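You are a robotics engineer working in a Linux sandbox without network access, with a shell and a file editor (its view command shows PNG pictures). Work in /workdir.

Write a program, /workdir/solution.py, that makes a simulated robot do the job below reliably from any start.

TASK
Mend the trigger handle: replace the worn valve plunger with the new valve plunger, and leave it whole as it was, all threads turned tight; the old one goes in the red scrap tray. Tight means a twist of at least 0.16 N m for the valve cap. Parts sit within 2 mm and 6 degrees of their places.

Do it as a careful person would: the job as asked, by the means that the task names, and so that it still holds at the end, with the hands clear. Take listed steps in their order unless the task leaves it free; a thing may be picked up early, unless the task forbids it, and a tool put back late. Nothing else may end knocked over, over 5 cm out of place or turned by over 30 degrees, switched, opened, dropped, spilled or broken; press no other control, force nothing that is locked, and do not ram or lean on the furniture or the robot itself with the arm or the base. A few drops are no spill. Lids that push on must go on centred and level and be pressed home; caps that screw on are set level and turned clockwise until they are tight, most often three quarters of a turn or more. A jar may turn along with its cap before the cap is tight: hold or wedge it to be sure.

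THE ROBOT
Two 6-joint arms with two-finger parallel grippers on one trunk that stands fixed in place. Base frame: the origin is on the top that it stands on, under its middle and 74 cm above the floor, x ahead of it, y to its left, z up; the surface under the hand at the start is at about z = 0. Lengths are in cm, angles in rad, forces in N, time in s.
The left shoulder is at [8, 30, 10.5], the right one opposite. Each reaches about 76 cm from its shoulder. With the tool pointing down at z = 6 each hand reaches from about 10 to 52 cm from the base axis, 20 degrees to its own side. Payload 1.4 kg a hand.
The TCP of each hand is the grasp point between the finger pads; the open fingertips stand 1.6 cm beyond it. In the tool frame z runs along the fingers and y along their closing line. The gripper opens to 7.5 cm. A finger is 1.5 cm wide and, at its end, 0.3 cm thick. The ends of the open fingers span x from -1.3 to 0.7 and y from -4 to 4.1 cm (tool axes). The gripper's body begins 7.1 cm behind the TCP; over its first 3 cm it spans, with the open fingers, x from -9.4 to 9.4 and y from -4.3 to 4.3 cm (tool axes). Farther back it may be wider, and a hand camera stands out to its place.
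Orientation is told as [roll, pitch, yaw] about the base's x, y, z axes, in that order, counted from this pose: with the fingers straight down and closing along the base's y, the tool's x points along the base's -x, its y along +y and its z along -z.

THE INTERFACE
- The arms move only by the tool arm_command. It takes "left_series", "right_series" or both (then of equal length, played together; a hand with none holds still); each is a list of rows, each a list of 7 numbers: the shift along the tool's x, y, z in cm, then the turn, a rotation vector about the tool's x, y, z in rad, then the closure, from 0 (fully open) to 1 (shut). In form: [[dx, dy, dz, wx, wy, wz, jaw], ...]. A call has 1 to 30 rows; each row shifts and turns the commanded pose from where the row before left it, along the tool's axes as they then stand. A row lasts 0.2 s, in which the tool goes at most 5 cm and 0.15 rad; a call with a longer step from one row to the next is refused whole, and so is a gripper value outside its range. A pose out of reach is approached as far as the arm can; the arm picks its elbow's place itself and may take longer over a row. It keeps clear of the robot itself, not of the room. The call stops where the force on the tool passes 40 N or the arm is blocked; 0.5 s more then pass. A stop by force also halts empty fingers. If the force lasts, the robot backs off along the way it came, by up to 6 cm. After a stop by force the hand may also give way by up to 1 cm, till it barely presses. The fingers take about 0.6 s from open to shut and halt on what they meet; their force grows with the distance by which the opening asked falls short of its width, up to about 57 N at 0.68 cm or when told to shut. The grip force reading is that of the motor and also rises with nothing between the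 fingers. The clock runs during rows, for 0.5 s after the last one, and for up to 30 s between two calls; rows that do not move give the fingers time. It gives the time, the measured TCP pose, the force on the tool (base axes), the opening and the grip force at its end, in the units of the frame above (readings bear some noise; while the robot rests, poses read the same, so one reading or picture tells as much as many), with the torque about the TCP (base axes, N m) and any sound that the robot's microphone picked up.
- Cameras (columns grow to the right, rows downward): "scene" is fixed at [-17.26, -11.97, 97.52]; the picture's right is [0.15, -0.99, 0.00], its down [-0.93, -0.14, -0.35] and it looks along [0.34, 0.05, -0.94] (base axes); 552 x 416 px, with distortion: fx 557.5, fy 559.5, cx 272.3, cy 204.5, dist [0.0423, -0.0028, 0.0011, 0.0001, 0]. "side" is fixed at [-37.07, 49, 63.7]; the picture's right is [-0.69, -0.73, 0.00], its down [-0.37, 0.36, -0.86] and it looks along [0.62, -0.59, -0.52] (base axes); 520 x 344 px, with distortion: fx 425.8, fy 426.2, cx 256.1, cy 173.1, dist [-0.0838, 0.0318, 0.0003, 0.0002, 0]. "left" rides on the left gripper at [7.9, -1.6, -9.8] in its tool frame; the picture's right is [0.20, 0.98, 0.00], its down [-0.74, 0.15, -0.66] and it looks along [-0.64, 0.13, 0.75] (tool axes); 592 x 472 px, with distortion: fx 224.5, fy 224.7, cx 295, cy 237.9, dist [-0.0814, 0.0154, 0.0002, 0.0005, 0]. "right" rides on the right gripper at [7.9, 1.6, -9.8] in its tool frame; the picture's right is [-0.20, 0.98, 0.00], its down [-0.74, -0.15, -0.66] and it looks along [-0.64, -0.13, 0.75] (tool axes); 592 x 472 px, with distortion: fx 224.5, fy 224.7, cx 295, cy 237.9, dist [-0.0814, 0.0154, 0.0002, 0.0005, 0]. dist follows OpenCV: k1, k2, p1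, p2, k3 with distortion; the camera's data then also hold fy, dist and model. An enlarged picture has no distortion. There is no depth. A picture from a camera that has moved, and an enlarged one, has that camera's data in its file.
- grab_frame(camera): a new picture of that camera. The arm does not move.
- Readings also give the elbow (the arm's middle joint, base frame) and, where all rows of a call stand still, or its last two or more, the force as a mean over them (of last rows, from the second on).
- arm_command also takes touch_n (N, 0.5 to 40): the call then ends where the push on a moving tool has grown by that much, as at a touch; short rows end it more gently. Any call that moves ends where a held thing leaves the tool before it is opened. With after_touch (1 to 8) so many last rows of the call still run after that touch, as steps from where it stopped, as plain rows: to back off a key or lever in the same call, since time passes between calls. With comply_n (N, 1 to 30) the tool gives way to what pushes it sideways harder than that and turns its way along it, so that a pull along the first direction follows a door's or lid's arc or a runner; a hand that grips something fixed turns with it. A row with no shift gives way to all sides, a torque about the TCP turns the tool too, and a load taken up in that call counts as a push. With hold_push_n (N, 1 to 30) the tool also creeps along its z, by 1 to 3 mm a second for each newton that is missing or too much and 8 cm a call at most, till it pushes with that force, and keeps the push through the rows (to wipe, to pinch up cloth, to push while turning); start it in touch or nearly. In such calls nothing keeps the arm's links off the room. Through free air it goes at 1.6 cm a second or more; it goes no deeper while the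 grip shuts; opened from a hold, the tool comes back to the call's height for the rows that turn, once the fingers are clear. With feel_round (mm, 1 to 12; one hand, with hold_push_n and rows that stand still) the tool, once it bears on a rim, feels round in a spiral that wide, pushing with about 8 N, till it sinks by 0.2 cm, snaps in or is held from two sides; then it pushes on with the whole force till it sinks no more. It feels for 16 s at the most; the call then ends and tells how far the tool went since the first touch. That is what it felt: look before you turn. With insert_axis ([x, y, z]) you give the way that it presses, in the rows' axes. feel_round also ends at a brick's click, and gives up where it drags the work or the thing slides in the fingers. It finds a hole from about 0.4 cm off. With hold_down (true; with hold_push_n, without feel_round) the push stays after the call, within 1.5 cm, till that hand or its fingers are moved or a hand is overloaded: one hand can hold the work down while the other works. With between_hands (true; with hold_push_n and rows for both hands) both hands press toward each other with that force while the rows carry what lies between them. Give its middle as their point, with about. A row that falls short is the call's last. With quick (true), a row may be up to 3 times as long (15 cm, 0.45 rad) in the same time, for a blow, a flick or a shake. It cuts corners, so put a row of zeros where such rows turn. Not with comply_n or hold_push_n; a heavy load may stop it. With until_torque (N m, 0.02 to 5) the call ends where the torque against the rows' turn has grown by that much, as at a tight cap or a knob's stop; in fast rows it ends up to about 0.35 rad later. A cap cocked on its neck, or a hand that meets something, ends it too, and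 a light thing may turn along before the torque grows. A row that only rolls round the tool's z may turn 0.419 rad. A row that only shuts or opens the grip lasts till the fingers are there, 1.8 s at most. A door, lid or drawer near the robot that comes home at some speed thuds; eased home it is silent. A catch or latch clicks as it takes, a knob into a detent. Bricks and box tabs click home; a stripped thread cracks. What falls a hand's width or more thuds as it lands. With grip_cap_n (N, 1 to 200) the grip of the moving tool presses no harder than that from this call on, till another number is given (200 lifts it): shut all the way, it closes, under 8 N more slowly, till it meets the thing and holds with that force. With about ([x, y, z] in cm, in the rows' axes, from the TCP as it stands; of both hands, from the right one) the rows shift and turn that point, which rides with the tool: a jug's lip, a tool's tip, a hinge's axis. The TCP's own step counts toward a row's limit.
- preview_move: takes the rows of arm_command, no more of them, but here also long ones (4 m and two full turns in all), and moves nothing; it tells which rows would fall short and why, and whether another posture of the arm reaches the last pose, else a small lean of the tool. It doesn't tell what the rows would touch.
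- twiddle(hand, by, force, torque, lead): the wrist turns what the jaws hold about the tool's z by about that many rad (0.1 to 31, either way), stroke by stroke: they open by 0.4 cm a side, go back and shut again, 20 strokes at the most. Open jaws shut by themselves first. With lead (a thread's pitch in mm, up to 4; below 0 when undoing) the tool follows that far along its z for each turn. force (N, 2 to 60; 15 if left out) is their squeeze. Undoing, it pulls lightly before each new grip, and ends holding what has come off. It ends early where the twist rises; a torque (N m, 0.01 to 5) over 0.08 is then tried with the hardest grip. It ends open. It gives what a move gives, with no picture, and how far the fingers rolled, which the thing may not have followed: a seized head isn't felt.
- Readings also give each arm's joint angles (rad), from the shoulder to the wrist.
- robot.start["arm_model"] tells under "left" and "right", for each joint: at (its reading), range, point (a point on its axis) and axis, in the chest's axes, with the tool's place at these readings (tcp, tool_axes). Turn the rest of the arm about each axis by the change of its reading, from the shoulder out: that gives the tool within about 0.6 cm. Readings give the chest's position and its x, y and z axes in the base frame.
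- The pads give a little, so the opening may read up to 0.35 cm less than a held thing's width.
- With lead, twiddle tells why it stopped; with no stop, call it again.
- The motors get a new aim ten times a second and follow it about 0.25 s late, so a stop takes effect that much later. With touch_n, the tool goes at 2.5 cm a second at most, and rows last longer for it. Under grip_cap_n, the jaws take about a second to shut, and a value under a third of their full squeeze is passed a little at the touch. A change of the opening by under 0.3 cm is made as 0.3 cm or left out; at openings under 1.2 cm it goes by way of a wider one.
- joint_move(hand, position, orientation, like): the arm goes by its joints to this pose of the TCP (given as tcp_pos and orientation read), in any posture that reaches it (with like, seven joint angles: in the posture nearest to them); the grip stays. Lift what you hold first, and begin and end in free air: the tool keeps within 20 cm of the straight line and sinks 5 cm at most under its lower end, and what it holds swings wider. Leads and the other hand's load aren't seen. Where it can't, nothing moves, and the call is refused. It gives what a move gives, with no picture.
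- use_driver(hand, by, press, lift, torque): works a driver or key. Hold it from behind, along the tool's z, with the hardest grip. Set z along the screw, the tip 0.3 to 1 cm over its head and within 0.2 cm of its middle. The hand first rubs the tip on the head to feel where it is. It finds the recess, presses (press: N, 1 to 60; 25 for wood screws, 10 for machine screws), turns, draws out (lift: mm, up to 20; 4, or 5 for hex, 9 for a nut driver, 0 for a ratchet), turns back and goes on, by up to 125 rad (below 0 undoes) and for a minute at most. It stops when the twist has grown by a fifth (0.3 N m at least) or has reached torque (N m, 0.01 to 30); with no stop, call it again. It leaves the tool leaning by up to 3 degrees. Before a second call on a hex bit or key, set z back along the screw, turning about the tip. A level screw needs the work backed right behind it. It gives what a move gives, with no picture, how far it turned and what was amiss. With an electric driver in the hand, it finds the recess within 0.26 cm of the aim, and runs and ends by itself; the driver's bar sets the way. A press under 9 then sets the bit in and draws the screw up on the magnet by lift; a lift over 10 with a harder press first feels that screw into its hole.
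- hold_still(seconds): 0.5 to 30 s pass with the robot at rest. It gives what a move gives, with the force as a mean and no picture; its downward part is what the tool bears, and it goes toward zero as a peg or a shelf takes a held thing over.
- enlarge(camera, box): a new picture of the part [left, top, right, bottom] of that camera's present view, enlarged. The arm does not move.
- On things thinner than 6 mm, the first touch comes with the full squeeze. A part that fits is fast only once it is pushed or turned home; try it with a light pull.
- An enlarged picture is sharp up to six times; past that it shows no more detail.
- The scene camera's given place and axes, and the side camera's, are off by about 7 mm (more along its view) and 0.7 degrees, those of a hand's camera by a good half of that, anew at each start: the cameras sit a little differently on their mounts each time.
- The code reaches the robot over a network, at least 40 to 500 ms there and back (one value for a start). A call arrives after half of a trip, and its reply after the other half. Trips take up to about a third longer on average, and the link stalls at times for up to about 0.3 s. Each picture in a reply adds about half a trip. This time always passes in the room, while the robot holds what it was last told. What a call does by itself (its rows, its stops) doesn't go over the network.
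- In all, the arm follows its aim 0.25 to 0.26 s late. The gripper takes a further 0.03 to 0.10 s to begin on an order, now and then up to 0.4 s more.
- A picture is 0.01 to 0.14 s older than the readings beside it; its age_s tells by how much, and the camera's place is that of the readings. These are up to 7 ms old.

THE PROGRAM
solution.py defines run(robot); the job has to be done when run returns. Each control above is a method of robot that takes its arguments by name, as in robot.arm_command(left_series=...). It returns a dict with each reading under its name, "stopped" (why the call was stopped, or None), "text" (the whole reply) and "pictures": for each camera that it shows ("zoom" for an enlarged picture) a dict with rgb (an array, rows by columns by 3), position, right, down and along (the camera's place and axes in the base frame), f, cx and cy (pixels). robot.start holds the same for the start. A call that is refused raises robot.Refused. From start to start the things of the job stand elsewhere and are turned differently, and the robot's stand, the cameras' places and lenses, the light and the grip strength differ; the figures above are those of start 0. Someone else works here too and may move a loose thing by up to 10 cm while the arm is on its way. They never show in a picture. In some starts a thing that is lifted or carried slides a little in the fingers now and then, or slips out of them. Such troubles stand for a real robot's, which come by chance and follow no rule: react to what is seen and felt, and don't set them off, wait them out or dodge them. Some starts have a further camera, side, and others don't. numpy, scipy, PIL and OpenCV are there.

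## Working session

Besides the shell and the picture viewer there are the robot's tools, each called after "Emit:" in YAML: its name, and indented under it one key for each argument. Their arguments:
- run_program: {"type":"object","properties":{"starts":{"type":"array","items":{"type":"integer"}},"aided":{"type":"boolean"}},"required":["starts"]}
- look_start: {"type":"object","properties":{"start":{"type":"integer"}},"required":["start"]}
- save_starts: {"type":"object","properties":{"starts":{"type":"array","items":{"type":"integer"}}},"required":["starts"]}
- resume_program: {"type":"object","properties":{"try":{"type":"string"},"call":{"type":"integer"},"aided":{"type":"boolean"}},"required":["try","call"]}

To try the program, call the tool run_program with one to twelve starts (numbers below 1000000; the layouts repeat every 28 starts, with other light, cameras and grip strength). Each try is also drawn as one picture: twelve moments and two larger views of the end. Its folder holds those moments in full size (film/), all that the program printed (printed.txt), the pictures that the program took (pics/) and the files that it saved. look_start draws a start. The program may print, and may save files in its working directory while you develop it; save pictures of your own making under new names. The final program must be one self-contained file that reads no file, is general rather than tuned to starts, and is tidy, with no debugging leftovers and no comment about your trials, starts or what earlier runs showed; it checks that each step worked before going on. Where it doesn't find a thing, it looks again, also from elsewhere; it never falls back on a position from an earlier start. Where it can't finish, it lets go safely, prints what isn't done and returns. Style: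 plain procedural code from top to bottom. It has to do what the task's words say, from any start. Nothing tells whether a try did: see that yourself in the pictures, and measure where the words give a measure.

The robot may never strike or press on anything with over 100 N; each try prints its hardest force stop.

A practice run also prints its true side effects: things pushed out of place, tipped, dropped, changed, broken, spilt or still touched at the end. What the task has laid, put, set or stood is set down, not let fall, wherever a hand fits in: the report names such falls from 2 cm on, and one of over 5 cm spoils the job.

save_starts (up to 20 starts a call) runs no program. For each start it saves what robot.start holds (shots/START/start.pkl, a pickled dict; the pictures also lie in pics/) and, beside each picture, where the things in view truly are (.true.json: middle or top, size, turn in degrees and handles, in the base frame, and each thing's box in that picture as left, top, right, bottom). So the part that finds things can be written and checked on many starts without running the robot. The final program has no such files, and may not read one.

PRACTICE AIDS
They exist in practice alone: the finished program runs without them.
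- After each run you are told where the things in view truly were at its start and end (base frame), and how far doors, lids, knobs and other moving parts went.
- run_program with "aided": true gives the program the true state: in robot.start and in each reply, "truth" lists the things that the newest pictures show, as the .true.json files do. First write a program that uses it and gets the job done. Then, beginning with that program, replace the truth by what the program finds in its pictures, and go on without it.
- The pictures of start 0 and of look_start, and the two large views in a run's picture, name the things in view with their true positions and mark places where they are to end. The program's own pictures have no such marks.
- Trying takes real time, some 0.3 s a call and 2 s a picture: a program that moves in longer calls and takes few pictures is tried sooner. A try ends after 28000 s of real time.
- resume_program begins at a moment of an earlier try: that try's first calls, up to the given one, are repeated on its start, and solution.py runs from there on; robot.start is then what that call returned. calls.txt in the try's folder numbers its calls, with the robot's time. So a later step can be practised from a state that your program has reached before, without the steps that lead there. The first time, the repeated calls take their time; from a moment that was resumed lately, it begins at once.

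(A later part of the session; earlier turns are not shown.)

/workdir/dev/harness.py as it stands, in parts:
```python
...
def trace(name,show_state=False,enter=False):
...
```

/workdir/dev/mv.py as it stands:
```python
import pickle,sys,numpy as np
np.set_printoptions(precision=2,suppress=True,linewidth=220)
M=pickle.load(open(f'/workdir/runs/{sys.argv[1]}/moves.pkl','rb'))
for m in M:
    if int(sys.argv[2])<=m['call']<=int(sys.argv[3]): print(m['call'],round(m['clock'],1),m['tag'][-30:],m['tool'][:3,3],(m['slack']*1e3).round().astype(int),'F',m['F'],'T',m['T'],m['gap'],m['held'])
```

```bash
cd /workdir && for s in 124 873 910; do echo == $s; grep "> \|NONE\|NOT\|False\|stir\|slip" runs/032_start$s/trace.txt | cut -c1-130; done
```

```text
== 124
[0s c0]  travel None -> False tcp [ 30.87 -29.34  18.27] tilt[28.3  1.1] slack [0 0 0 0 0 0] gap 7.5
[6s c1]  travel  -> True tcp [ 38.98 -24.23  19.99] tilt[21.7  4.1] slack [  6  11 -12   8  15 -14] gap 7.5
[9s c3]  travel  -> True tcp [ 33.43 -32.1   13.73] tilt[ 5.2 -0.6] slack [ -6 -17   8 -10 -12 -20] gap 7.5
[9s c4]  travel None -> False tcp [ 33.51 -32.05  13.56] tilt[5.2 0.1] slack [ -6 -17   8 -10 -12 -20] gap 7.5
[9s c4]  travel None -> False tcp [ 33.51 -32.05  13.56] tilt[5.2 0.1] slack [ -6 -17   8 -10 -12 -20] gap 7.5
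[15s c5]  travel  -> True tcp [ 36.5  -24.77  19.6 ] tilt[21.2  3.5] slack [ -8 -18 -22 -13 -17  14] gap 7.5
[18s c7]  travel  -> True tcp [ 31.41 -19.03  13.87] tilt[5.1 2.4] slack [11 11 12 14 14 23] gap 7.5
[18s c8]  travel None -> False tcp [ 31.45 -19.01  13.85] tilt[5.3 2.2] slack [11 11 12 14 14 23] gap 7.5
[18s c8]  travel None -> False tcp [ 31.45 -19.01  13.85] tilt[5.3 2.2] slack [11 11 12 14 14 23] gap 7.5
[18s c8]  travel None -> False tcp [ 31.45 -19.01  13.85] tilt[5.3 2.2] slack [11 11 12 14 14 23] gap 7.5
[22s c9]  travel  -> True tcp [ 33.81 -24.17  17.79] tilt[16.3  3.2] slack [ -6 -18 -22 -12 -14 -12] gap 7.5
[25s c11]  travel  -> True tcp [ 34.28 -26.45  18.06] tilt[17.   1.8] slack [  7 -20 -17 -11  11 -17] gap 7.5
[25s c12]  travel None -> False tcp [ 34.27 -26.46  18.04] tilt[16.9  1.9] slack [  7 -20 -17 -11  11 -17] gap 7.5
[25s c12]  travel None -> False tcp [ 34.27 -26.46  18.04] tilt[16.9  1.9] slack [  7 -20 -17 -11  11 -17] gap 7.5
[27s c13]  travel  -> True tcp [ 39.18 -24.31  16.09] tilt[27.   4.3] slack [ -8   8  22 -20 -14  16] gap 7.5
[27s c14] > search new plunger
[32s c15]   travel  -> True tcp [  7.54 -12.24  10.84] tilt[-0.5 -0.5] slack [  5 -19  13  14  -5  12] gap 7.5
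[32s c15]  lookout [  7.71 -12.1    0.  ] 11 0 -> True 
[32s c16]   stands new plunger -> True 
[32s c16]  sight new plunger -> True 
[32s c16] search new plunger -> None 
[32s c16] > unscrew 
[32s c16]  stroke_range  -> (0.60, 1.50) 
[40s c18]  travel  -> True tcp [ 39.41 -24.63  11.79] tilt[ 1.  -0.2] slack [  0  21 -26  -3  -3 -16] gap 4.99
[42s c20]  settle 0.12 3 -> 0.18 tcp [ 39.09 -24.41   8.74] tilt[-0.2  0.3] slack [  6 -22  16 -12 -12  -8] gap 4.99
[46s c22]  roll_round 6.00 0.60 1.50 0.03 -> True tcp [ 39.24 -24.49   8.8 ] tilt[0.  0.4] slack [  8 -25  17  -7  18 -26] gap 2.9
[54s c27]  roll_round 6.03 1.50 0.60 -> True tcp [ 39.2  -24.29   9.04] tilt[ 0.  -0.1] slack [ -5  19 -20   8  11  24] gap 4.81
[57s c30]  settle 0.12 3 -> 0.09 tcp [ 39.25 -24.45   8.94] tilt[0.1 0. ] slack [  3   2 -22   7   3   2] gap 4.81
[61s c32]  roll_round 6.03 0.60 1.50 0.03 -> True tcp [ 39.23 -24.37   9.04] tilt[0.4 0.6] slack [  5 -17  12  -4  20 -23] gap 2.9
[68s c37]  roll_round 6.06 1.50 0.60 -> True tcp [ 39.14 -24.3    9.03] tilt[0.2 0.1] slack [ -6  23 -24  13  14  18] gap 4.78
[71s c40]  settle 0.12 3 -> 0.13 tcp [ 39.15 -24.31   9.03] tilt[-0.1  0.1] slack [ -2 -27  18  -2   4   3] gap 4.78
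[75s c42]  roll_round 6.06 0.60 1.50 0.03 -> True tcp [ 39.25 -24.3    9.04] tilt[0.2 0.9] slack [  7 -23  15  -6   6 -22] gap 2.9
[82s c47]  roll_round 6.09 1.50 0.60 -> True tcp [ 39.2  -24.3    9.03] tilt[ 0.2 -0.1] slack [ -9  21 -24  12  10  17] gap 4.78
[83s c48]  settle 0.12 3 -> 0.10 tcp [ 39.21 -24.41   9.08] tilt[0.3 0.1] slack [ -8  10 -13   5   7   5] gap 4.78
[87s c50]  roll_round 6.09 0.60 1.50 0.03 -> True tcp [ 39.23 -24.33   9.24] tilt[0.3 0.7] slack [  6 -22  18 -10  16 -24] gap 2.9
[94s c55]  roll_round 6.11 1.50 0.60 -> True tcp [ 39.24 -24.44   9.  ] tilt[ 0. -0.] slack [ -5  18 -21  10  12  18] gap 4.81
[94s c55]  settle 0.12 3 -> 0.08 tcp [ 39.24 -24.44   9.  ] tilt[ 0. -0.] slack [ -5  18 -21  10  12  18] gap 4.81
[98s c57]  roll_round 6.11 0.60 1.50 0.03 -> True tcp [ 39.25 -24.31   9.21] tilt[0.2 0.8] slack [  6 -24  19 -10  24 -27] gap 2.9
[106s c62]  roll_round 6.14 1.50 0.60 -> True tcp [ 39.23 -24.39   9.12] tilt[ 0.2 -0.1] slack [ -5  20 -20  11  11  18] gap 4.78
[106s c62]  settle 0.12 3 -> 0.11 tcp [ 39.23 -24.39   9.12] tilt[ 0.2 -0.1] slack [ -5  20 -20  11  11  18] gap 4.78
[110s c64]  roll_round 6.14 0.60 1.50 0.03 -> True tcp [ 39.21 -24.28   9.29] tilt[0.4 1. ] slack [  5 -19  14  -8  12 -23] gap 2.
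[117s c69]  roll_round 6.17 1.50 0.60 -> True tcp [ 39.14 -24.4    9.08] tilt[-0. -0.] slack [ -4  21 -21  10  12  20] gap 4.76
[117s c69]  settle 0.12 3 -> 0.03 tcp [ 39.14 -24.4    9.08] tilt[-0. -0.] slack [ -4  21 -21  10  12  20] gap 4.76
[121s c71]  roll_round 6.17 0.60 1.50 0.03 -> True tcp [ 39.24 -24.34   9.25] tilt[0.4 1.2] slack [  9 -20  13  -6  15 -19] gap 2.
[128s c76]  roll_round 6.20 1.50 0.60 -> True tcp [ 39.25 -24.31   9.06] tilt[ 0.1 -0. ] slack [ -5  17 -18  12  12  19] gap 4.81
[132s c79]  settle 0.12 3 -> 0.13 tcp [ 39.15 -24.31   9.04] tilt[-0.1  0. ] slack [ -4 -11 -16   2   1   1] gap 4.81
[136s c81]  roll_round 6.20 0.60 1.50 0.03 -> True tcp [ 39.26 -24.31   9.13] tilt[-0.   0.8] slack [  7 -30  13 -10   2 -30] gap 
[143s c86]  roll_round 6.23 1.50 0.60 -> True tcp [ 39.03 -24.41   9.06] tilt[-0.1 -0.1] slack [ -6  22 -23  12  11  21] gap 4.81
[144s c87]  settle 0.12 3 -> 0.10 tcp [ 39.18 -24.34   9.09] tilt[-0.  -0.1] slack [ -9  20 -22   5   6   6] gap 4.81
[148s c89]  roll_round 6.23 0.60 1.50 0.03 -> True tcp [ 39.23 -24.27   9.32] tilt[0.2 0.9] slack [  5 -24  14 -10  14 -24] gap 2.
[155s c94]  roll_round 6.26 1.50 0.60 -> True tcp [ 39.16 -24.34   9.18] tilt[0.1 0. ] slack [ -6  21 -22  11  13  14] gap 4.78
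[155s c94]  settle 0.12 3 -> 0.09 tcp [ 39.16 -24.34   9.18] tilt[0.1 0. ] slack [ -6  21 -22  11  13  14] gap 4.78
[159s c96]  roll_round 6.26 0.60 1.50 0.03 -> True tcp [ 39.23 -24.28   9.39] tilt[0.4 1. ] slack [  6 -22  14  -8  24 -30] gap 2.
[166s c101]  roll_round 6.29 1.50 0.60 -> True tcp [ 39.21 -24.32   9.16] tilt[ 0.1 -0. ] slack [ -7  19 -21  11  12  16] gap 4.81
[166s c101]  settle 0.12 3 -> 0.11 tcp [ 39.21 -24.32   9.16] tilt[ 0.1 -0. ] slack [ -7  19 -21  11  12  16] gap 4.81
[170s c103]  roll_round 6.29 0.60 1.50 0.03 -> True tcp [ 39.22 -24.22   9.38] tilt[0.2 1.2] slack [  7 -23  14  -9   7 -26] gap 2
[177s c108]  roll_round 6.32 1.50 0.60 -> True tcp [ 39.15 -24.34   9.18] tilt[0.2 0. ] slack [ -7  22 -26  16  12  19] gap 4.81
[177s c108]  settle 0.12 3 -> 0.09 tcp [ 39.15 -24.34   9.18] tilt[0.2 0. ] slack [ -7  22 -26  16  12  19] gap 4.81
[182s c110]  roll_round 6.32 0.60 1.50 0.03 -> True tcp [ 39.25 -24.31   9.36] tilt[0.2 0.9] slack [  6 -25  14  -8  18 -20] gap 2
[189s c115]  roll_round 6.34 1.50 0.60 -> True tcp [ 39.34 -24.32   9.31] tilt[ 0.1 -0.1] slack [ -6  15 -14   7  12  18] gap 4.78
[191s c117]  settle 0.12 3 -> 0.10 tcp [ 39.11 -24.39   9.32] tilt[0.1 0.1] slack [ -4 -26  14  -4   5   3] gap 4.78
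[195s c119]  roll_round 6.34 0.60 1.50 0.03 -> True tcp [ 39.25 -24.37   9.32] tilt[0.2 0.8] slack [  8 -25  17  -8   1 -26] gap 2
[202s c124]  roll_round 6.37 1.50 0.60 -> True tcp [ 39.28 -24.3    9.32] tilt[-0. -0.] slack [ -8  14 -14   8  12  22] gap 4.78
[203s c125]  settle 0.12 3 -> 0.11 tcp [ 39.26 -24.4    9.21] tilt[0.1 0.1] slack [ -6 -29  13  -9   8   1] gap 4.78
[207s c127]  roll_round 6.37 0.60 1.50 0.03 -> True tcp [ 39.23 -24.35   9.22] tilt[0.4 0.7] slack [  5 -23   6   2  22 -20] gap 2
[214s c132]  roll_round 6.40 1.50 0.60 -> True tcp [ 39.02 -24.37   9.28] tilt[0. 0.] slack [ -7  22 -25  14  12  21] gap 4.81
[216s c134]  settle 0.12 3 -> 0.09 tcp [ 39.21 -24.41   9.38] tilt[-0.  0.] slack [ -3 -32  21   6   4   3] gap 4.81
[220s c136]  roll_round 6.40 0.60 1.50 0.03 -> True tcp [ 39.22 -24.51   9.4 ] tilt[0.2 0.8] slack [ 11 -26  16  -6   0 -23] gap 2
[227s c141]  roll_round 6.43 1.50 0.60 -> True tcp [ 39.26 -24.27   9.34] tilt[0.2 0.1] slack [ -6  18 -18  10  14  20] gap 4.81
[229s c143]  settle 0.12 3 -> 0.06 tcp [ 39.19 -24.44   9.28] tilt[0.1 0.1] slack [-7  1 13  1  5  2] gap 4.81
[233s c145]  roll_round 6.43 0.60 1.50 0.03 -> True tcp [ 39.24 -24.39   9.43] tilt[0.4 0.5] slack [  5 -27  15  -4  18 -28] gap 2
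[240s c150]  roll_round 6.46 1.50 0.60 -> True tcp [ 39.22 -24.34   9.31] tilt[0.2 0. ] slack [ -6  18 -20  11  13  18] gap 4.78
[240s c150]  settle 0.12 3 -> 0.11 tcp [ 39.22 -24.34   9.31] tilt[0.2 0. ] slack [ -6  18 -20  11  13  18] gap 4.78
[245s c152]  roll_round 6.46 0.60 1.50 0.03 -> True tcp [ 39.21 -24.25   9.51] tilt[0.3 1.5] slack [ 10 -23  16  -4  17 -24] gap 2
[252s c157]  roll_round 6.49 1.50 0.60 -> True tcp [ 39.14 -24.32   9.41] tilt[ 0.1 -0. ] slack [ -7  20 -20   8  12  22] gap 4.78
[252s c157]  settle 0.12 3 -> 0.11 tcp [ 39.14 -24.32   9.41] tilt[ 0.1 -0. ] slack [ -7  20 -20   8  12  22] gap 4.78
[256s c159]  roll_round 6.49 0.60 1.50 0.03 -> True tcp [ 39.21 -24.22   9.62] tilt[0.4 1.3] slack [  7 -21  16  -5   8 -23] gap 2
[263s c164]  roll_round 6.52 1.50 0.60 -> True tcp [ 39.28 -24.34   9.44] tilt[0.2 0.1] slack [ -6  19 -18  10  13  20] gap 4.81
[265s c166]  settle 0.12 3 -> 0.12 tcp [ 39.17 -24.31   9.37] tilt[-0.  0.] slack [-3 -1 14  0  4  2] gap 4.81
[269s c168]  roll_round 6.52 0.60 1.50 0.03 -> True tcp [ 39.24 -24.38   9.49] tilt[0.3 0.7] slack [  6 -25  13  -3  20 -18] gap 2
[276s c173]  roll_round 6.54 1.50 0.60 -> True tcp [ 39.17 -24.32   9.39] tilt[0.2 0.1] slack [ -6  20 -22  12  14  17] gap 4.81
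[276s c173]  settle 0.12 3 -> 0.12 tcp [ 39.17 -24.32   9.39] tilt[0.2 0.1] slack [ -6  20 -22  12  14  17] gap 4.81
[280s c175]  roll_round 6.54 0.60 1.50 0.03 -> True tcp [ 39.22 -24.29   9.57] tilt[0.4 1.2] slack [  7 -22  13  -1  17 -23] gap 2
[288s c180]  roll_round 6.57 1.50 0.60 -> True tcp [ 39.26 -24.39   9.58] tilt[0.1 0.1] slack [ -4  19 -16   5  13  25] gap 4.78
[288s c180]  settle 0.12 3 -> 0.15 tcp [ 39.26 -24.39   9.58] tilt[0.1 0.1] slack [ -4  19 -16   5  13  25] gap 4.78
[292s c182]  roll_round 6.57 0.60 1.50 0.03 -> True tcp [ 39.21 -24.25   9.77] tilt[0.1 1.4] slack [  8 -26  24 -14  18 -24] gap 2
[299s c187]  roll_round 6.60 1.50 0.60 -> True tcp [ 39.12 -24.26   9.51] tilt[-0.  0.] slack [ -6  20 -17   7  13  17] gap 4.78
[302s c190]  settle 0.12 3 -> 0.15 tcp [ 39.04 -24.51   9.47] tilt[-0.3  0.1] slack [ 4 -2 12 -1  3  2] gap 4.78
[306s c192]  roll_round 6.60 0.60 1.50 0.03 -> True tcp [ 39.18 -24.73   9.78] tilt[0.3 0.2] slack [ 11 -20  12 -10  -2 -15] gap 2
[311s c197] unscrew  -> True 
[311s c197] > park cap
[316s c198]  travel  -> True tcp [ 21.75 -16.54   7.77] tilt[-0.  -0.3] slack [ 11  14   8 -12  19  19] gap 2.92 foot [ 21.89 -16.
[316s c199]  crowded [ 22. -16.   0.] -> False 
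[320s c202]  settle 0.15 2 -> 0.16 tcp [ 21.72 -16.29   3.3 ] tilt[0.5 0.1] slack [  8   5  14 -13   8   1] gap 2.92 foot [ 21.89 
[325s c206]  lower 0.80 -0.90 -> 0.33 tcp [ 21.87 -16.28   2.96] tilt[0.7 0.1] slack [  7  24  34 -42  14  17] gap 2.92 foot [ 22.
[330s c210]  stands cap -> True 
[330s c210] park cap -> True 
[330s c210] > take_from_valve spring
[337s c212]  travel  -> True tcp [ 38.65 -24.33  12.14] tilt[32.8 -1.3] slack [ -7 -17 -20 -10   9  10] gap 3.52
[342s c216]  settle  -> 0.06 tcp [ 38.66 -24.41   8.92] tilt[32.5 -1.3] slack [  2  12  13 -18  10  -3] gap 3.52
[347s c218]  close_on spring 3.00 -> True tcp [ 38.65 -24.42  11.69] tilt[32.5 -1.1] slack [  2 -16 -26  18  14   5] gap 1.31 foot
[354s c221] take_from_valve spring -> True 
[354s c221] > park spring
[354s c221]  travel  -> False tcp [ 38.59 -24.51  12.87] tilt[32.4 -1.2] slack [  3 -18 -22  11  10   5] gap 1.31 foot [ 39.02 -24
[363s c222]  travel  -> True tcp [14.46 -0.32  7.8 ] tilt[-6.  31.6] slack [  7   1  20 -15 -18 -17] gap 1.27 foot [14.4   0.1   5
[363s c223]  crowded [14.  0.  0.] -> False 
[368s c225]  settle 0.15 2 -> 0.10 tcp [14.11 -1.05  3.62] tilt[-7.3 31.3] slack [ -7  14  17 -17 -13 -11] gap 1.27 foot [13.91 -0
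[370s c227]  lower 0.80 -0.90 -> 0.71 tcp [14.11 -1.01  3.54] tilt[-7.3 31.4] slack [  2  22  31 -39  10 -22] gap 1.27 foot [13.9 
[375s c231]  stands spring -> True 
[375s c231] park spring -> True 
[375s c231] > take_from_valve worn plunger
[385s c233]  travel  -> True tcp [ 38.64 -24.29  12.47] tilt[32.3 -1.3] slack [ -7  10 -22  14  12  11] gap 2.97
[387s c234]  settle  -> 0.09 tcp [ 38.52 -24.41   8.72] tilt[32.1 -1.4] slack [ -6  12  21 -26  -6 -16] gap 2.97
[391s c236]  close_on worn plunger 3.85 -> True tcp [ 38.59 -24.35  12.5 ] tilt[32.1 -0.9] slack [  7 -25 -23  12   6   6] gap 0.7
[391s c237] take_from_valve worn plunger -> True 
[391s c237] > scrap worn plunger
[397s c238]  travel  -> True tcp [ 63.05 -32.93   9.75] tilt[ 40.2 -28.4] slack [ -7  25 -46 -12  25  10] gap 0.78 foot [ 64.9  -3
[407s c248]  lower 1.20 -1.50 0.40 -> -0.47 tcp [ 63.68 -33.09   4.17] tilt[ 40.6 -29. ] slack [-7 31 14 -2  5 -6] gap 0.81 foot [
[412s c252]  in_tray  -> True 
[412s c252] scrap worn plunger -> True 
[412s c252] > take_from_bench new plunger
[420s c254]  travel  -> True tcp [  8.41 -11.9   11.08] tilt[-20.9  14.7] slack [  7  -6  14  13 -19 -20] gap 3.2
[420s c255]  stands new plunger -> True 
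[423s c257]  stands new plunger -> True 
[425s c258]  settle 0.08 -> 0.07 tcp [  8.3  -11.83   5.46] tilt[-21.1  13.1] slack [ -6  -7  16 -17  19   1] gap 3.2
[430s c260]  close_on new plunger 5.30 -> True tcp [  8.4  -11.74  10.77] tilt[-20.7  13.6] slack [  7   9 -31  13  13  11] gap 0.
[430s c261] take_from_bench new plunger -> None 
[430s c261] > insert new plunger
[437s c262]  travel  -> True tcp [ 38.84 -24.56  12.76] tilt[24.7  3.4] slack [ -4  17 -28 -15  16  14] gap 0.76 foot [ 39.28 -24.
[442s c267]  settle 0.05 -> 0.04 tcp [ 38.85 -24.51  12.16] tilt[23.9  3.5] slack [  3  -8   1 -14  13   5] gap 0.76 foot [ 39.17 
[456s c280]  lower 3.45 -0.40 -> -0.03 tcp [ 38.97 -24.5    8.71] tilt[24.3  3.5] slack [  2  19  22 -22  10  -5] gap 0.76 foot [ 
[460s c283] insert new plunger -> True 
[460s c283] > take_from_bench spring
[465s c285]  travel  -> True tcp [13.91 -0.6   9.15] tilt[-0.4 25. ] slack [  8  -8  14 -26 -10 -10] gap 3.68
[465s c286]  stands spring -> True 
[470s c288]  stands spring -> True 
[474s c289]  settle 0.08 -> 0.05 tcp [13.93 -0.47  3.47] tilt[-0.1 25.1] slack [  2  16  12 -14   9   2] gap 3.68
[480s c291]  close_on spring 5.30 -> True tcp [14.02 -0.47  8.64] tilt[-0.3 25. ] slack [  2 -16 -26  14  14  11] gap 1.31 foot [1
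[480s c293] take_from_bench spring -> None 
[480s c293] > insert spring
[491s c294]  travel  -> True tcp [ 38.97 -24.36  12.07] tilt[24.9  4. ] slack [ -7  11 -20 -14  10   9] gap 1.31 foot [ 39.36 -24.
[499s c300]  settle 0.05 -> 0.04 tcp [ 38.89 -24.44  11.44] tilt[21.9  4.1] slack [  6 -27  21 -22  11  -2] gap 1.27 foot [ 39.14 
[504s c304]  lower 2.60 -0.40 -> 2.08 tcp [ 38.96 -24.45  10.96] tilt[22.6  4.2] slack [  3  27  38 -35   2   3] gap 1.27 foot [ 3
[508s c306]   lower 1.63 1.38 -> 1.36 tcp [ 39.31 -24.42  10.24] tilt[22.6  4.1] slack [-5 12 23 30  3  1] gap 1.27 foot [ 39.59 -
[508s c306]  stir 2.08 -> 1.36 tcp [ 39.31 -24.42  10.24] tilt[22.6  4.1] slack [-5 12 23 30  3  1] gap 1.27 foot [ 39.59 -24.38  
[514s c312]  lower 1.36 -0.40 -> -0.01 tcp [ 39.38 -24.38   8.86] tilt[23.4  4.3] slack [ -6 -19  23  33  11  -4] gap 1.27 foot [ 
< truncated lines 148-688 >
...26. 22.  0.] -> False 
[194s c77]  settle 0.15 2 -> 0.05 tcp [26.02 21.98  3.56] tilt[ 0.5 -0.5] slack [ -3  12 -24  -5  12   2] gap 2.89 foot [25.98 22.
[201s c82]  lower 0.80 -0.90 -> -0.02 tcp [26.22 21.88  2.74] tilt[ 1.  -0.5] slack [  2  26  29 -30   7 -14] gap 2.89 foot [26.2 
[206s c86]  stands cap -> True 
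[206s c86] park cap -> True 
[206s c86] > take_from_valve spring
[212s c88]  travel  -> True tcp [14.4  20.27 12.31] tilt[-0.2 -0.1] slack [ 15   1  16 -20  -7  21] gap 3.38
[217s c91]  settle  -> 0.06 tcp [14.47 20.07  9.13] tilt[ 0.1 -0.1] slack [  5   9 -25  17   6  18] gap 3.38
[223s c93]  close_on spring 3.00 -> True tcp [14.39 20.14 12.25] tilt[-0.1  0.2] slack [ -5   9 -22  10   6   2] gap 1.32 foot [14
[223s c94] take_from_valve spring -> True 
[223s c94] > park spring
[230s c95]  travel  -> True tcp [24.13 31.84  8.14] tilt[-0.8  0.5] slack [ -7  12   8  -4  15 -11] gap 1.32 foot [24.11 31.92  5.
[230s c96]  crowded [24. 32.  0.] -> False 
[236s c98]  settle 0.15 2 -> 0.14 tcp [23.99 31.99  3.63] tilt[-1.2  0.5] slack [-1 17  5 -6 16  0] gap 1.32 foot [23.95 32.07  0.
[242s c103]  lower 0.80 -0.90 -> -0.21 tcp [24.02 31.89  2.72] tilt[-1.3  0.5] slack [  7  24  18 -26  12 -16] gap 1.32 foot [23.9
[248s c107]  stands spring -> True 
[248s c107] park spring -> True 
[248s c107] > take_from_valve worn plunger
[254s c109]  travel  -> True tcp [14.38 20.19 12.7 ] tilt[-0.2  0.2] slack [  7  -2 -21  10 -11  18] gap 2.92
[258s c111]  settle  -> 0.05 tcp [14.48 20.09  8.88] tilt[ 0.  -0.1] slack [  0  13  10  -2  -4 -12] gap 2.92
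[263s c113]  close_on worn plunger 3.85 -> True tcp [14.48 20.11 12.65] tilt[-0.1 -0.1] slack [  2  17 -26  15  -1 -10] gap 0.77 f
[263s c114] take_from_valve worn plunger -> True 
[263s c114] > scrap worn plunger
[270s c115]  travel  -> True tcp [ 8.78 50.91 10.37] tilt[-0.5 -0.2] slack [  0  -6 -17  -5  12  -9] gap 0.77 foot [ 8.7  50.93  5
[281s c125]  lower 1.20 -1.50 0.40 -> -0.57 tcp [ 8.81 50.6   4.77] tilt[-0.4  0.4] slack [ -3  15  27 -30   5 -10] gap 0.77 foot 
[287s c129]  in_tray  -> True 
[287s c129] scrap worn plunger -> True 
[287s c129] > take_from_bench new plunger
[294s c131]  travel  -> True tcp [19.14 15.29 10.01] tilt[-0.7 -0.1] slack [  0 -10  16  11  -2  10] gap 3.17
[294s c132]  stands new plunger -> True 
[297s c134]  stands new plunger -> True 
[302s c137]  settle 0.08 -> 0.04 tcp [19.25 15.58  4.84] tilt[-0. -0.] slack [ 2 13  9 15 15 -2] gap 3.17
[307s c139] Picking up again: the new plunger slipped out of the fingers.
[307s c139] > after_slip new plunger
[311s c141] after_slip new plunger -> None 
[311s c141] > take_from_valve new plunger
[315s c143]  travel  -> True tcp [14.61 20.03 12.61] tilt[ 0.1 -0.3] slack [ 10  -6   6  21  -8 -16] gap 3.0
[321s c147]  settle  -> 0.07 tcp [14.42 20.11  8.92] tilt[ 0.  -0.1] slack [  0 -12  -1  -9   4  -2] gap 3.0
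[327s c150]  close_on new plunger 3.85 -> False tcp [14.43 20.14 12.82] tilt[ 0.2 -0.2] slack [  0  13 -21  16   4  -9] gap 3.0
[329s c151]  travel  -> True tcp [14.51 20.07 12.56] tilt[-0.4  0.4] slack [ 5 10 -4 -4  6  2] gap 3.0
[336s c156]  settle  -> 0.04 tcp [14.47 20.11  8.88] tilt[ 0.1 -0. ] slack [ 1 -6 15  0  2  0] gap 3.0
[343s c159]  close_on new plunger 3.85 -> False tcp [14.42 20.11 12.57] tilt[-0.1  0.1] slack [ -3  11 -26  21   2 -12] gap 3.0
[343s c159] take_from_valve new plunger -> False 
[343s c159] > find new plunger
[343s c162]  > search new plunger
[347s c163]    travel  -> True tcp [18.32 24.25 15.  ] tilt[0.  0.2] slack [  1  12 -24  20  13 -11] gap 3.0
[347s c163]   lookout [18.3 24.2  0. ] 15 -> True 
[350s c165]    travel  -> True tcp [19.54 15.43 11.04] tilt[ 0.4 -0.5] slack [ 11  14 -22  -4 -11  -7] gap 3.0
[350s c165]   lookout [19.26 15.46  0.  ] 11 0 -> True 
[350s c166]    stands new plunger -> True 
[350s c166]   sight new plunger -> True 
[350s c166]  search new plunger -> None 
[350s c166] find new plunger -> None 
[350s c166] > take_from_bench new plunger
[355s c168]  travel  -> True tcp [19.02 15.62  9.86] tilt[-0.5  0.5] slack [ -2 -13  13  -9  -4  22] gap 3.3
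[355s c169]  stands new plunger -> True 
[358s c171]  stands new plunger -> True 
[362s c173]  settle 0.08 -> 0.13 tcp [19.13 15.64  4.73] tilt[-0.2  0.2] slack [ -3 -17   6  -1  -4  -5] gap 3.3
[368s c175]  close_on new plunger 5.30 -> True tcp [19.12 15.62 10.08] tilt[-0.1  0.1] slack [ -2 -17 -24  19  -4 -10] gap 0.77 fo
[368s c176] take_from_bench new plunger -> None 
[368s c176] > insert new plunger
[372s c177]  travel  -> True tcp [14.23 20.28 12.48] tilt[ 0.9 -0.1] slack [  7  -5   5  -5  10 -15] gap 0.77 foot [14.4  20.25  7
[379s c183]  settle 0.05 -> 0.04 tcp [14.32 20.14 12.28] tilt[ 0.9 -0.3] slack [-9 -6 -7 11 -7  2] gap 0.77 foot [14.5  20.09  7.4
[396s c196]  lower 3.45 -0.40 -> -0.10 tcp [14.33 20.09  8.73] tilt[ 1.  -0.4] slack [  2 -10  20 -12 -15 -12] gap 0.77 foot [14.5
[401s c199] insert new plunger -> True 
[401s c199] > take_from_bench spring
[406s c201]  travel  -> True tcp [23.83 32.08  8.03] tilt[-0.   0.7] slack [ -9  16  11  -6   5 -26] gap 3.67
[406s c202]  stands spring -> True 
[410s c204]  stands spring -> True 
[415s c206]  settle 0.08 -> 0.04 tcp [23.96 31.91  2.66] tilt[-0.   0.1] slack [ -5 -13  18 -11  -9 -21] gap 3.67
[422s c208]  close_on spring 5.30 -> True tcp [23.94 31.9   7.9 ] tilt[0.1 0. ] slack [  8 -10 -27  23  -7   2] gap 1.32 foot [23.
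[422s c209] take_from_bench spring -> None 
[422s c209] > insert spring
[429s c210]  travel  -> True tcp [14.46 20.05 12.25] tilt[-1.4 -0.2] slack [ 13   0 -21  17 -10  16] gap 1.32 foot [14.44 20.09  9
[436s c214]  settle 0.05 -> 0.04 tcp [14.45 20.02 11.57] tilt[-1.6  0.6] slack [-8 -6 12 -5 -7 16] gap 1.32 foot [14.45 20.07  8.8
[448s c224]  lower 2.60 -0.40 -> -0.02 tcp [14.48 20.01  8.94] tilt[-1.6  0.5] slack [ -2  14  27 -20 -11  17] gap 1.32 foot [14.4
[453s c227] insert spring -> True 
[453s c227] > take_from_bench cap
[458s c229]  travel  -> True tcp [26.17 21.94  8.46] tilt[0.1 0.1] slack [ -3   9 -14  -6 -16 -21] gap 5.32
[458s c230]  stands cap -> True 
[462s c232]  stands cap -> True 
[467s c235]  settle 0.08 -> 0.09 tcp [26.18 21.96  2.93] tilt[-0.1 -0. ] slack [-4 13 14 13 -3 -1] gap 5.32
[473s c237]  close_on cap 5.30 -> True tcp [26.11 22.02  7.96] tilt[-0.7  0.3] slack [  7 -18 -21  18  -4  -1] gap 2.89 foot [26.1
[473s c238] take_from_bench cap -> None 
[473s c238] > insert cap
[477s c239]  travel  -> True tcp [14.23 20.23 12.41] tilt[0.  0.1] slack [  9  -4  13 -13 -11  15] gap 2.89 foot [14.28 20.22  9.6
[487s c247]  settle 0.05 -> 0.04 tcp [14.43 20.09 11.87] tilt[0.1 0.1] slack [  2  -9 -12  -8   3   1] gap 2.89 foot [14.48 20.08 
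[500s c257]  lower 2.50 -0.40 -> 0.08 tcp [14.47 20.15  9.47] tilt[0.3 0.3] slack [  5  14  30 -27  12  16] gap 2.9 foot [14.53 20
[504s c260] insert cap -> True 
[504s c260] > screw_down 
[504s c260]  stroke_range  -> (-1.50, 1.50) 
[509s c262]  travel  -> True tcp [14.57 20.19 12.32] tilt[0.3 0.4] slack [ -6 -12  14  17   9  21] gap 4.9
[512s c263]  settle 0.12 3 -> 0.08 tcp [14.43 20.1   9.58] tilt[ 0.3 -0. ] slack [ -2  -4  13 -10 -17   5] gap 4.9
[516s c265]  roll_round 6.50 1.50 1.00 0.03 -> True tcp [14.45 20.09  9.55] tilt[-0.1 -0.3] slack [  9  16 -14 -15  -9 -29] gap 2.
[516s c265]  twist_now 0.27 -> 0.09 
[517s c266]  roll_round 6.48 1.00 0.50 0.03 -> True tcp [14.48 20.1   9.49] tilt[-0.1 -0.1] slack [  7  13 -14 -14   1 -28] gap 2.
[517s c266]  twist_now 0.26 -> 0.12 
[519s c267]  roll_round 6.47 0.50 0.00 0.03 -> True tcp [14.45 20.1   9.5 ] tilt[ 0.1 -0.1] slack [  4  14 -13 -14  -3 -32] gap 2.
[519s c267]  twist_now 0.27 -> 0.09 
[521s c268]  roll_round 6.45 0.00 -0.50 0.03 -> True tcp [14.42 20.18  9.47] tilt[-0.2  0. ] slack [  8 -12  18  10 -12 -31] gap 2
[521s c268]  twist_now 0.26 -> 0.10 
[523s c269]  roll_round 6.44 -0.50 -1.00 0.03 -> True tcp [14.41 20.18  9.44] tilt[ 0. -0.] slack [  3  -9  17  13 -14 -35] gap 2.
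[523s c269]  twist_now 0.25 -> 0.11 
[525s c270]  roll_round 6.42 -1.00 -1.50 0.03 -> True tcp [14.43 20.18  9.4 ] tilt[ 0.1 -0.4] slack [  4  -2  13  16 -12 -30] gap 
[525s c270]  twist_now 0.26 -> 0.14 
[532s c272]  roll_round 6.50 -1.50 1.50 -> True tcp [14.5  20.19  9.41] tilt[0.3 0.3] slack [ -6 -10  14  17  10  20] gap 4.78
[532s c272]  settle 0.12 3 -> 0.09 tcp [14.5  20.19  9.41] tilt[0.3 0.3] slack [ -6 -10  14  17  10  20] gap 4.78
[536s c274]  roll_round 6.40 1.50 1.00 0.03 -> True tcp [14.49 20.09  9.33] tilt[-0.2 -0.2] slack [  9  11 -17 -10  -9 -26] gap 2.
[536s c274]  twist_now 0.26 -> 0.10 
[538s c275]  roll_round 6.39 1.00 0.50 0.03 -> True tcp [14.49 20.11  9.31] tilt[ 0.  -0.1] slack [  6  14 -18 -10  -1 -28] gap 2.
[538s c275]  twist_now 0.26 -> 0.10 
[540s c276]  roll_round 6.37 0.50 0.00 0.03 -> True tcp [14.47 20.08  9.3 ] tilt[-0.1 -0.1] slack [  5  11 -16 -10 -12 -27] gap 2.
[540s c276]  twist_now 0.25 -> 0.12 
[542s c277]  roll_round 6.36 0.00 -0.50 0.03 -> True tcp [14.42 20.14  9.28] tilt[-0.  -0.1] slack [  5  -9  14  16 -12 -31] gap 2
[542s c277]  twist_now 0.26 -> 0.10 
[544s c278]  roll_round 6.34 -0.50 -1.00 0.03 -> True tcp [14.4  20.17  9.26] tilt[ 0.1 -0. ] slack [  1  -8  14  16 -15 -34] gap 
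[544s c278]  twist_now 0.25 -> 0.12 
[546s c279]  roll_round 6.32 -1.00 -1.50 0.03 -> True tcp [14.4  20.19  9.25] tilt[-0.1 -0.2] slack [  5  -7  14  16 -11 -34] gap 
[546s c279]  twist_now 0.26 -> 0.14 
[553s c281]  roll_round 6.41 -1.50 1.50 -> True tcp [14.43 20.18  9.28] tilt[0.3 0.3] slack [-9 -9 13 17 10 21] gap 4.8
[553s c281]  settle 0.12 3 -> 0.07 tcp [14.43 20.18  9.28] tilt[0.3 0.3] slack [-9 -9 13 17 10 21] gap 4.8
[557s c283]  roll_round 6.31 1.50 1.00 0.03 -> True tcp [14.46 20.09  9.27] tilt[-0.1 -0.3] slack [  9  14 -17 -11  -9 -25] gap 2.
[557s c283]  twist_now 0.26 -> 0.10 
[559s c284]  roll_round 6.29 1.00 0.50 0.03 -> True tcp [14.48 20.1   9.24] tilt[-0.2 -0.2] slack [ 10  11 -16 -11   3 -25] gap 2.
[559s c284]  twist_now 0.26 -> 0.10 
[561s c285]  roll_round 6.28 0.50 0.00 0.03 -> True tcp [14.47 20.07  9.21] tilt[-0.2 -0.3] slack [  9  13 -16 -10   2 -26] gap 2.
[561s c285]  twist_now 0.25 -> 0.10 
[563s c286]  roll_round 6.26 0.00 -0.50 0.03 -> True tcp [14.43 20.17  9.19] tilt[0.1 0.2] slack [  2  -9  15  13  -5 -32] gap 2.8
[563s c286]  twist_now 0.25 -> 0.12 
[565s c287]  roll_round 6.25 -0.50 -1.00 0.03 -> True tcp [14.41 20.18  9.17] tilt[ 0.1 -0.2] slack [  3  -3  12  16 -15 -31] gap 
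[565s c287]  twist_now 0.25 -> 0.10 
[567s c288]  roll_round 6.23 -1.00 -1.50 0.03 -> True tcp [14.43 20.19  9.17] tilt[-0.1 -0.2] slack [  8  -6  15  15 -10 -31] gap 
[567s c288]  twist_now 0.25 -> 0.12 
[574s c290]  roll_round 6.31 -1.50 1.50 -> True tcp [14.55 20.18  9.22] tilt[0.5 0.2] slack [-6 -6 13 19  9 19] gap 4.79
[574s c290]  settle 0.12 3 -> 0.12 tcp [14.55 20.18  9.22] tilt[0.5 0.2] slack [-6 -6 13 19  9 19] gap 4.79
[578s c292]  roll_round 6.21 1.50 1.00 0.03 -> True tcp [14.53 20.12  9.15] tilt[ 0.3 -0.3] slack [  7  17 -19  -8 -13 -24] gap 2.
[578s c292]  twist_now 0.25 -> 0.11 
[580s c293]  roll_round 6.20 1.00 0.50 0.03 -> True tcp [14.52 20.06  9.1 ] tilt[ 0.3 -0.1] slack [  2  14 -18  -7 -16 -30] gap 2.
[580s c293]  twist_now 0.26 -> 0.10 
[582s c294]  roll_round 6.18 0.50 0.00 0.03 -> True tcp [14.49 20.03  9.08] tilt[-0.  -0.3] slack [  7  11 -17  -8 -10 -31] gap 2.
[582s c294]  twist_now 0.25 -> 0.08 
[584s c295]  roll_round 6.17 0.00 -0.50 0.03 -> True tcp [14.44 20.15  9.05] tilt[-0.1  0.2] slack [  7 -11  15  17  -4 -37] gap 2
[584s c295]  twist_now 0.25 -> 0.09 
[586s c296]  roll_round 6.15 -0.50 -1.00 0.03 -> True tcp [14.41 20.14  9.02] tilt[-0.1 -0.4] slack [  8  -4  12  20  -9 -32] gap 
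[586s c296]  twist_now 0.25 -> 0.12 
[588s c297]  roll_round 6.13 -1.00 -1.50 0.03 -> True tcp [14.44 20.16  9.03] tilt[ 0.1 -0.2] slack [  4  -5  13  20   7 -39] gap 
[588s c297]  twist_now 0.25 -> 0.10 
[595s c299]  roll_round 6.22 -1.50 1.50 -> True tcp [14.46 20.2   8.99] tilt[0.1 0.4] slack [-7 -8 10 20  9 17] gap 4.78
[595s c299]  settle 0.12 3 -> 0.15 tcp [14.46 20.2   8.99] tilt[0.1 0.4] slack [-7 -8 10 20  9 17] gap 4.78
[599s c301]  roll_round 6.12 1.50 1.00 0.03 -> True tcp [14.52 20.1   8.98] tilt[-0.2 -0.4] slack [ 15  12 -19  -8  -6 -26] gap 2.
[599s c301]  twist_now 0.25 -> 0.14 
[601s c302]  roll_round 6.10 1.00 0.50 0.03 -> True tcp [14.54 20.07  8.95] tilt[ 0.3 -0.4] slack [  8  17 -21  -4  -1 -28] gap 2.
[601s c302]  twist_now 0.25 -> 0.08 
[603s c303]  roll_round 6.09 0.50 0.00 0.03 -> True tcp [14.48 20.03  8.92] tilt[-0.3 -0.2] slack [  9   7 -17  -7  -8 -27] gap 2.
[603s c303]  twist_now 0.25 -> 0.14 
[605s c304]  roll_round 6.07 0.00 -0.50 0.03 -> True tcp [14.46 20.14  8.92] tilt[0.1 0.2] slack [  3 -10  11  20  -4 -28] gap 2.9
[605s c304]  twist_now 0.25 -> 0.09 
[607s c305]  roll_round 6.05 -0.50 -1.00 0.03 -> True tcp [14.41 20.14  8.91] tilt[0. 0.] slack [  3  -9  10  21 -14 -35] gap 2.92
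[607s c305]  twist_now 0.25 -> 0.09 
[608s c306]  roll_round 6.04 -1.00 -1.50 0.03 -> True tcp [14.38 20.15  8.92] tilt[-0.2 -0.1] slack [  4  -8  11  20 -11 -36] gap 
[608s c306]  twist_now 0.25 -> 0.14 
[616s c308]  roll_round 6.12 -1.50 1.50 -> True tcp [14.43 20.18  9.08] tilt[0.1 0.4] slack [-9 -8 14 15 10 16] gap 4.81
[616s c308]  settle 0.12 3 -> 0.09 tcp [14.43 20.18  9.08] tilt[0.1 0.4] slack [-9 -8 14 15 10 16] gap 4.81
[620s c310]  roll_round 6.02 1.50 1.00 0.03 -> True tcp [14.49 20.09  9.04] tilt[ 0.1 -0.3] slack [  6  16 -15 -11 -11 -21] gap 2.
[620s c310]  twist_now 0.25 -> 0.12 
[622s c311]  roll_round 6.01 1.00 0.50 0.03 -> True tcp [14.47 20.08  9.02] tilt[-0.1 -0.4] slack [ 10  15 -15 -12  -8 -25] gap 2.
[622s c311]  twist_now 0.25 -> 0.09 
[624s c312]  roll_round 5.99 0.50 0.00 0.03 -> True tcp [14.49 20.08  9.01] tilt[ 0.  -0.2] slack [  7  13 -13 -12  -1 -27] gap 2.
[624s c312]  twist_now 0.25 -> 0.11 
[626s c313]  roll_round 5.97 0.00 -0.50 0.03 -> True tcp [14.43 20.13  8.99] tilt[-0.  0.] slack [  5  -8  18  11 -12 -30] gap 2.8
[626s c313]  twist_now 0.25 -> 0.10 
[627s c314]  roll_round 5.96 -0.50 -1.00 0.03 -> True tcp [14.41 20.14  8.95] tilt[-0.  -0.3] slack [  7  -4  16  13 -11 -33] gap 
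[627s c314]  twist_now 0.25 -> 0.09 
[629s c315]  roll_round 5.94 -1.00 -1.50 0.03 -> True tcp [14.44 20.15  8.97] tilt[ 0.1 -0.3] slack [  5  -4  17  13  -5 -30] gap 
[629s c315]  twist_now 0.25 -> 0.14 
[637s c317]  roll_round 6.03 -1.50 1.50 -> True tcp [14.5  20.24  8.89] tilt[0.2 0.3] slack [-5 -6 12 16 10 19] gap 4.79
[638s c318]  settle 0.12 3 -> 0.03 tcp [14.48 20.13  8.93] tilt[0.  0.1] slack [ -3  -3   6   9 -15   3] gap 4.79
[642s c320]  roll_round 5.93 1.50 1.00 0.03 -> True tcp [14.47 20.07  8.91] tilt[ 0.1 -0.3] slack [  6  16 -17 -10 -11 -30] gap 2.
[642s c320]  twist_now 0.25 -> 0.16 
[644s c321]  roll_round 5.91 1.00 0.50 0.03 -> True tcp [14.48 20.06  8.87] tilt[0.1 0.1] slack [  8  13 -16 -12 -11 -58] gap 2.92
[646s c323]  twist_now 0.25 -> 0.43 
[651s c326] screw_down  -> True 
```

```bash
cd /workdir && cat > dev/tr.sh <<'EOF'
#!/bin/bash
# brief trace: run from to
grep -v "roll_round\|twist_now\|settle\|travel  -> True\|stands .* True\|sight .* True" runs/$1/trace.txt | awk -v a=${2:-0} -v b=${3:-9999} '{match($0,/c[0-9]+/);c=substr($0,RSTART+1,RLENGTH-1)+0; if(c>=a&&c<=b) print}' | sed 's/slack \[[^]]*\]//; s/  */ /g' | cut -c1-${4:-120}
EOF
chmod +x dev/tr.sh; python dev/mv.py 032_start852 203 207 | cut -c1-200; grep -n "> search\|> find\|> take_from\|> park\|> insert" runs/032_start873/trace.txt | grep -v -- "->" | cut -c1-60; grep -c . runs/032_start873/trace.txt; grep RESYNC runs/032_start873/trace.txt | cut -c1-14 | tr '\n' ' '
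```

```text
203 350.8 take_from_valve/settle [ 38.63 -24.34   8.62] [ -6 -19  -8 -20   3   3] F [-0.2  1.1 -2. ] T [-0.03  0.07  0.02] 3.03 None
204 351.9 take_from_valve/settle [ 38.65 -24.36   8.63] [ -5 -10  -5 -11  13   1] F [ 1.   0.2 -0.8] T [0.06 0.05 0.06] 3.03 None
205 353.5 take_from_valve/close_on [ 38.66 -24.34   8.65] [ -4 -10  -4 -11  15   0] F [ 1.5  3.2 -1. ] T [-0.32 -0.01 -0.14] 2.08 None
206 354.8 take_from_valve/close_on [ 38.66 -24.34   8.66] [ -4 -10  -4 -11  15   0] F [ 1.3  0.7 -1.2] T [0.03 0.06 0.09] 2.98 None
207 357.7 take_from_valve/close_on [ 38.57 -24.46  12.39] [  3 -19 -22  13  11   3] F [ 0.2 -0.1 -4.8] T [ 0.06 -0.06  0.1 ] 2.98 None
12:[33s c18] > search new plunger
44:[163s c72] > park cap
53:[181s c84] > take_from_valve spring
60:[195s c93] > park spring
69:[217s c106] > take_from_valve worn plunger
80:[255s c132] > take_from_bench new plunger
94:[282s c152]  > find new plunger
102:[287s c159]   > search new plunger
189:[402s c228]  > find new plunger
199:[406s c236]   > search new plunger
267:[489s c286] > insert new plunger
273:[516s c307] > take_from_bench spring
283:[539s c320] > insert spring
289:[563s c338] > take_from_bench cap
299:[576s c347] > insert cap
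400
[271s c139]  R [273s c141]    [274s c143]    [276s c145]    [278s c147]    [279s c149]    [281s c151]    [390s c215]  R [392s c217]    [394s c219]    [396s c221]    [397s c223]    [399s c225]    [400s c227]    [477s c276]  R [478s c278]    [480s c280]    
```

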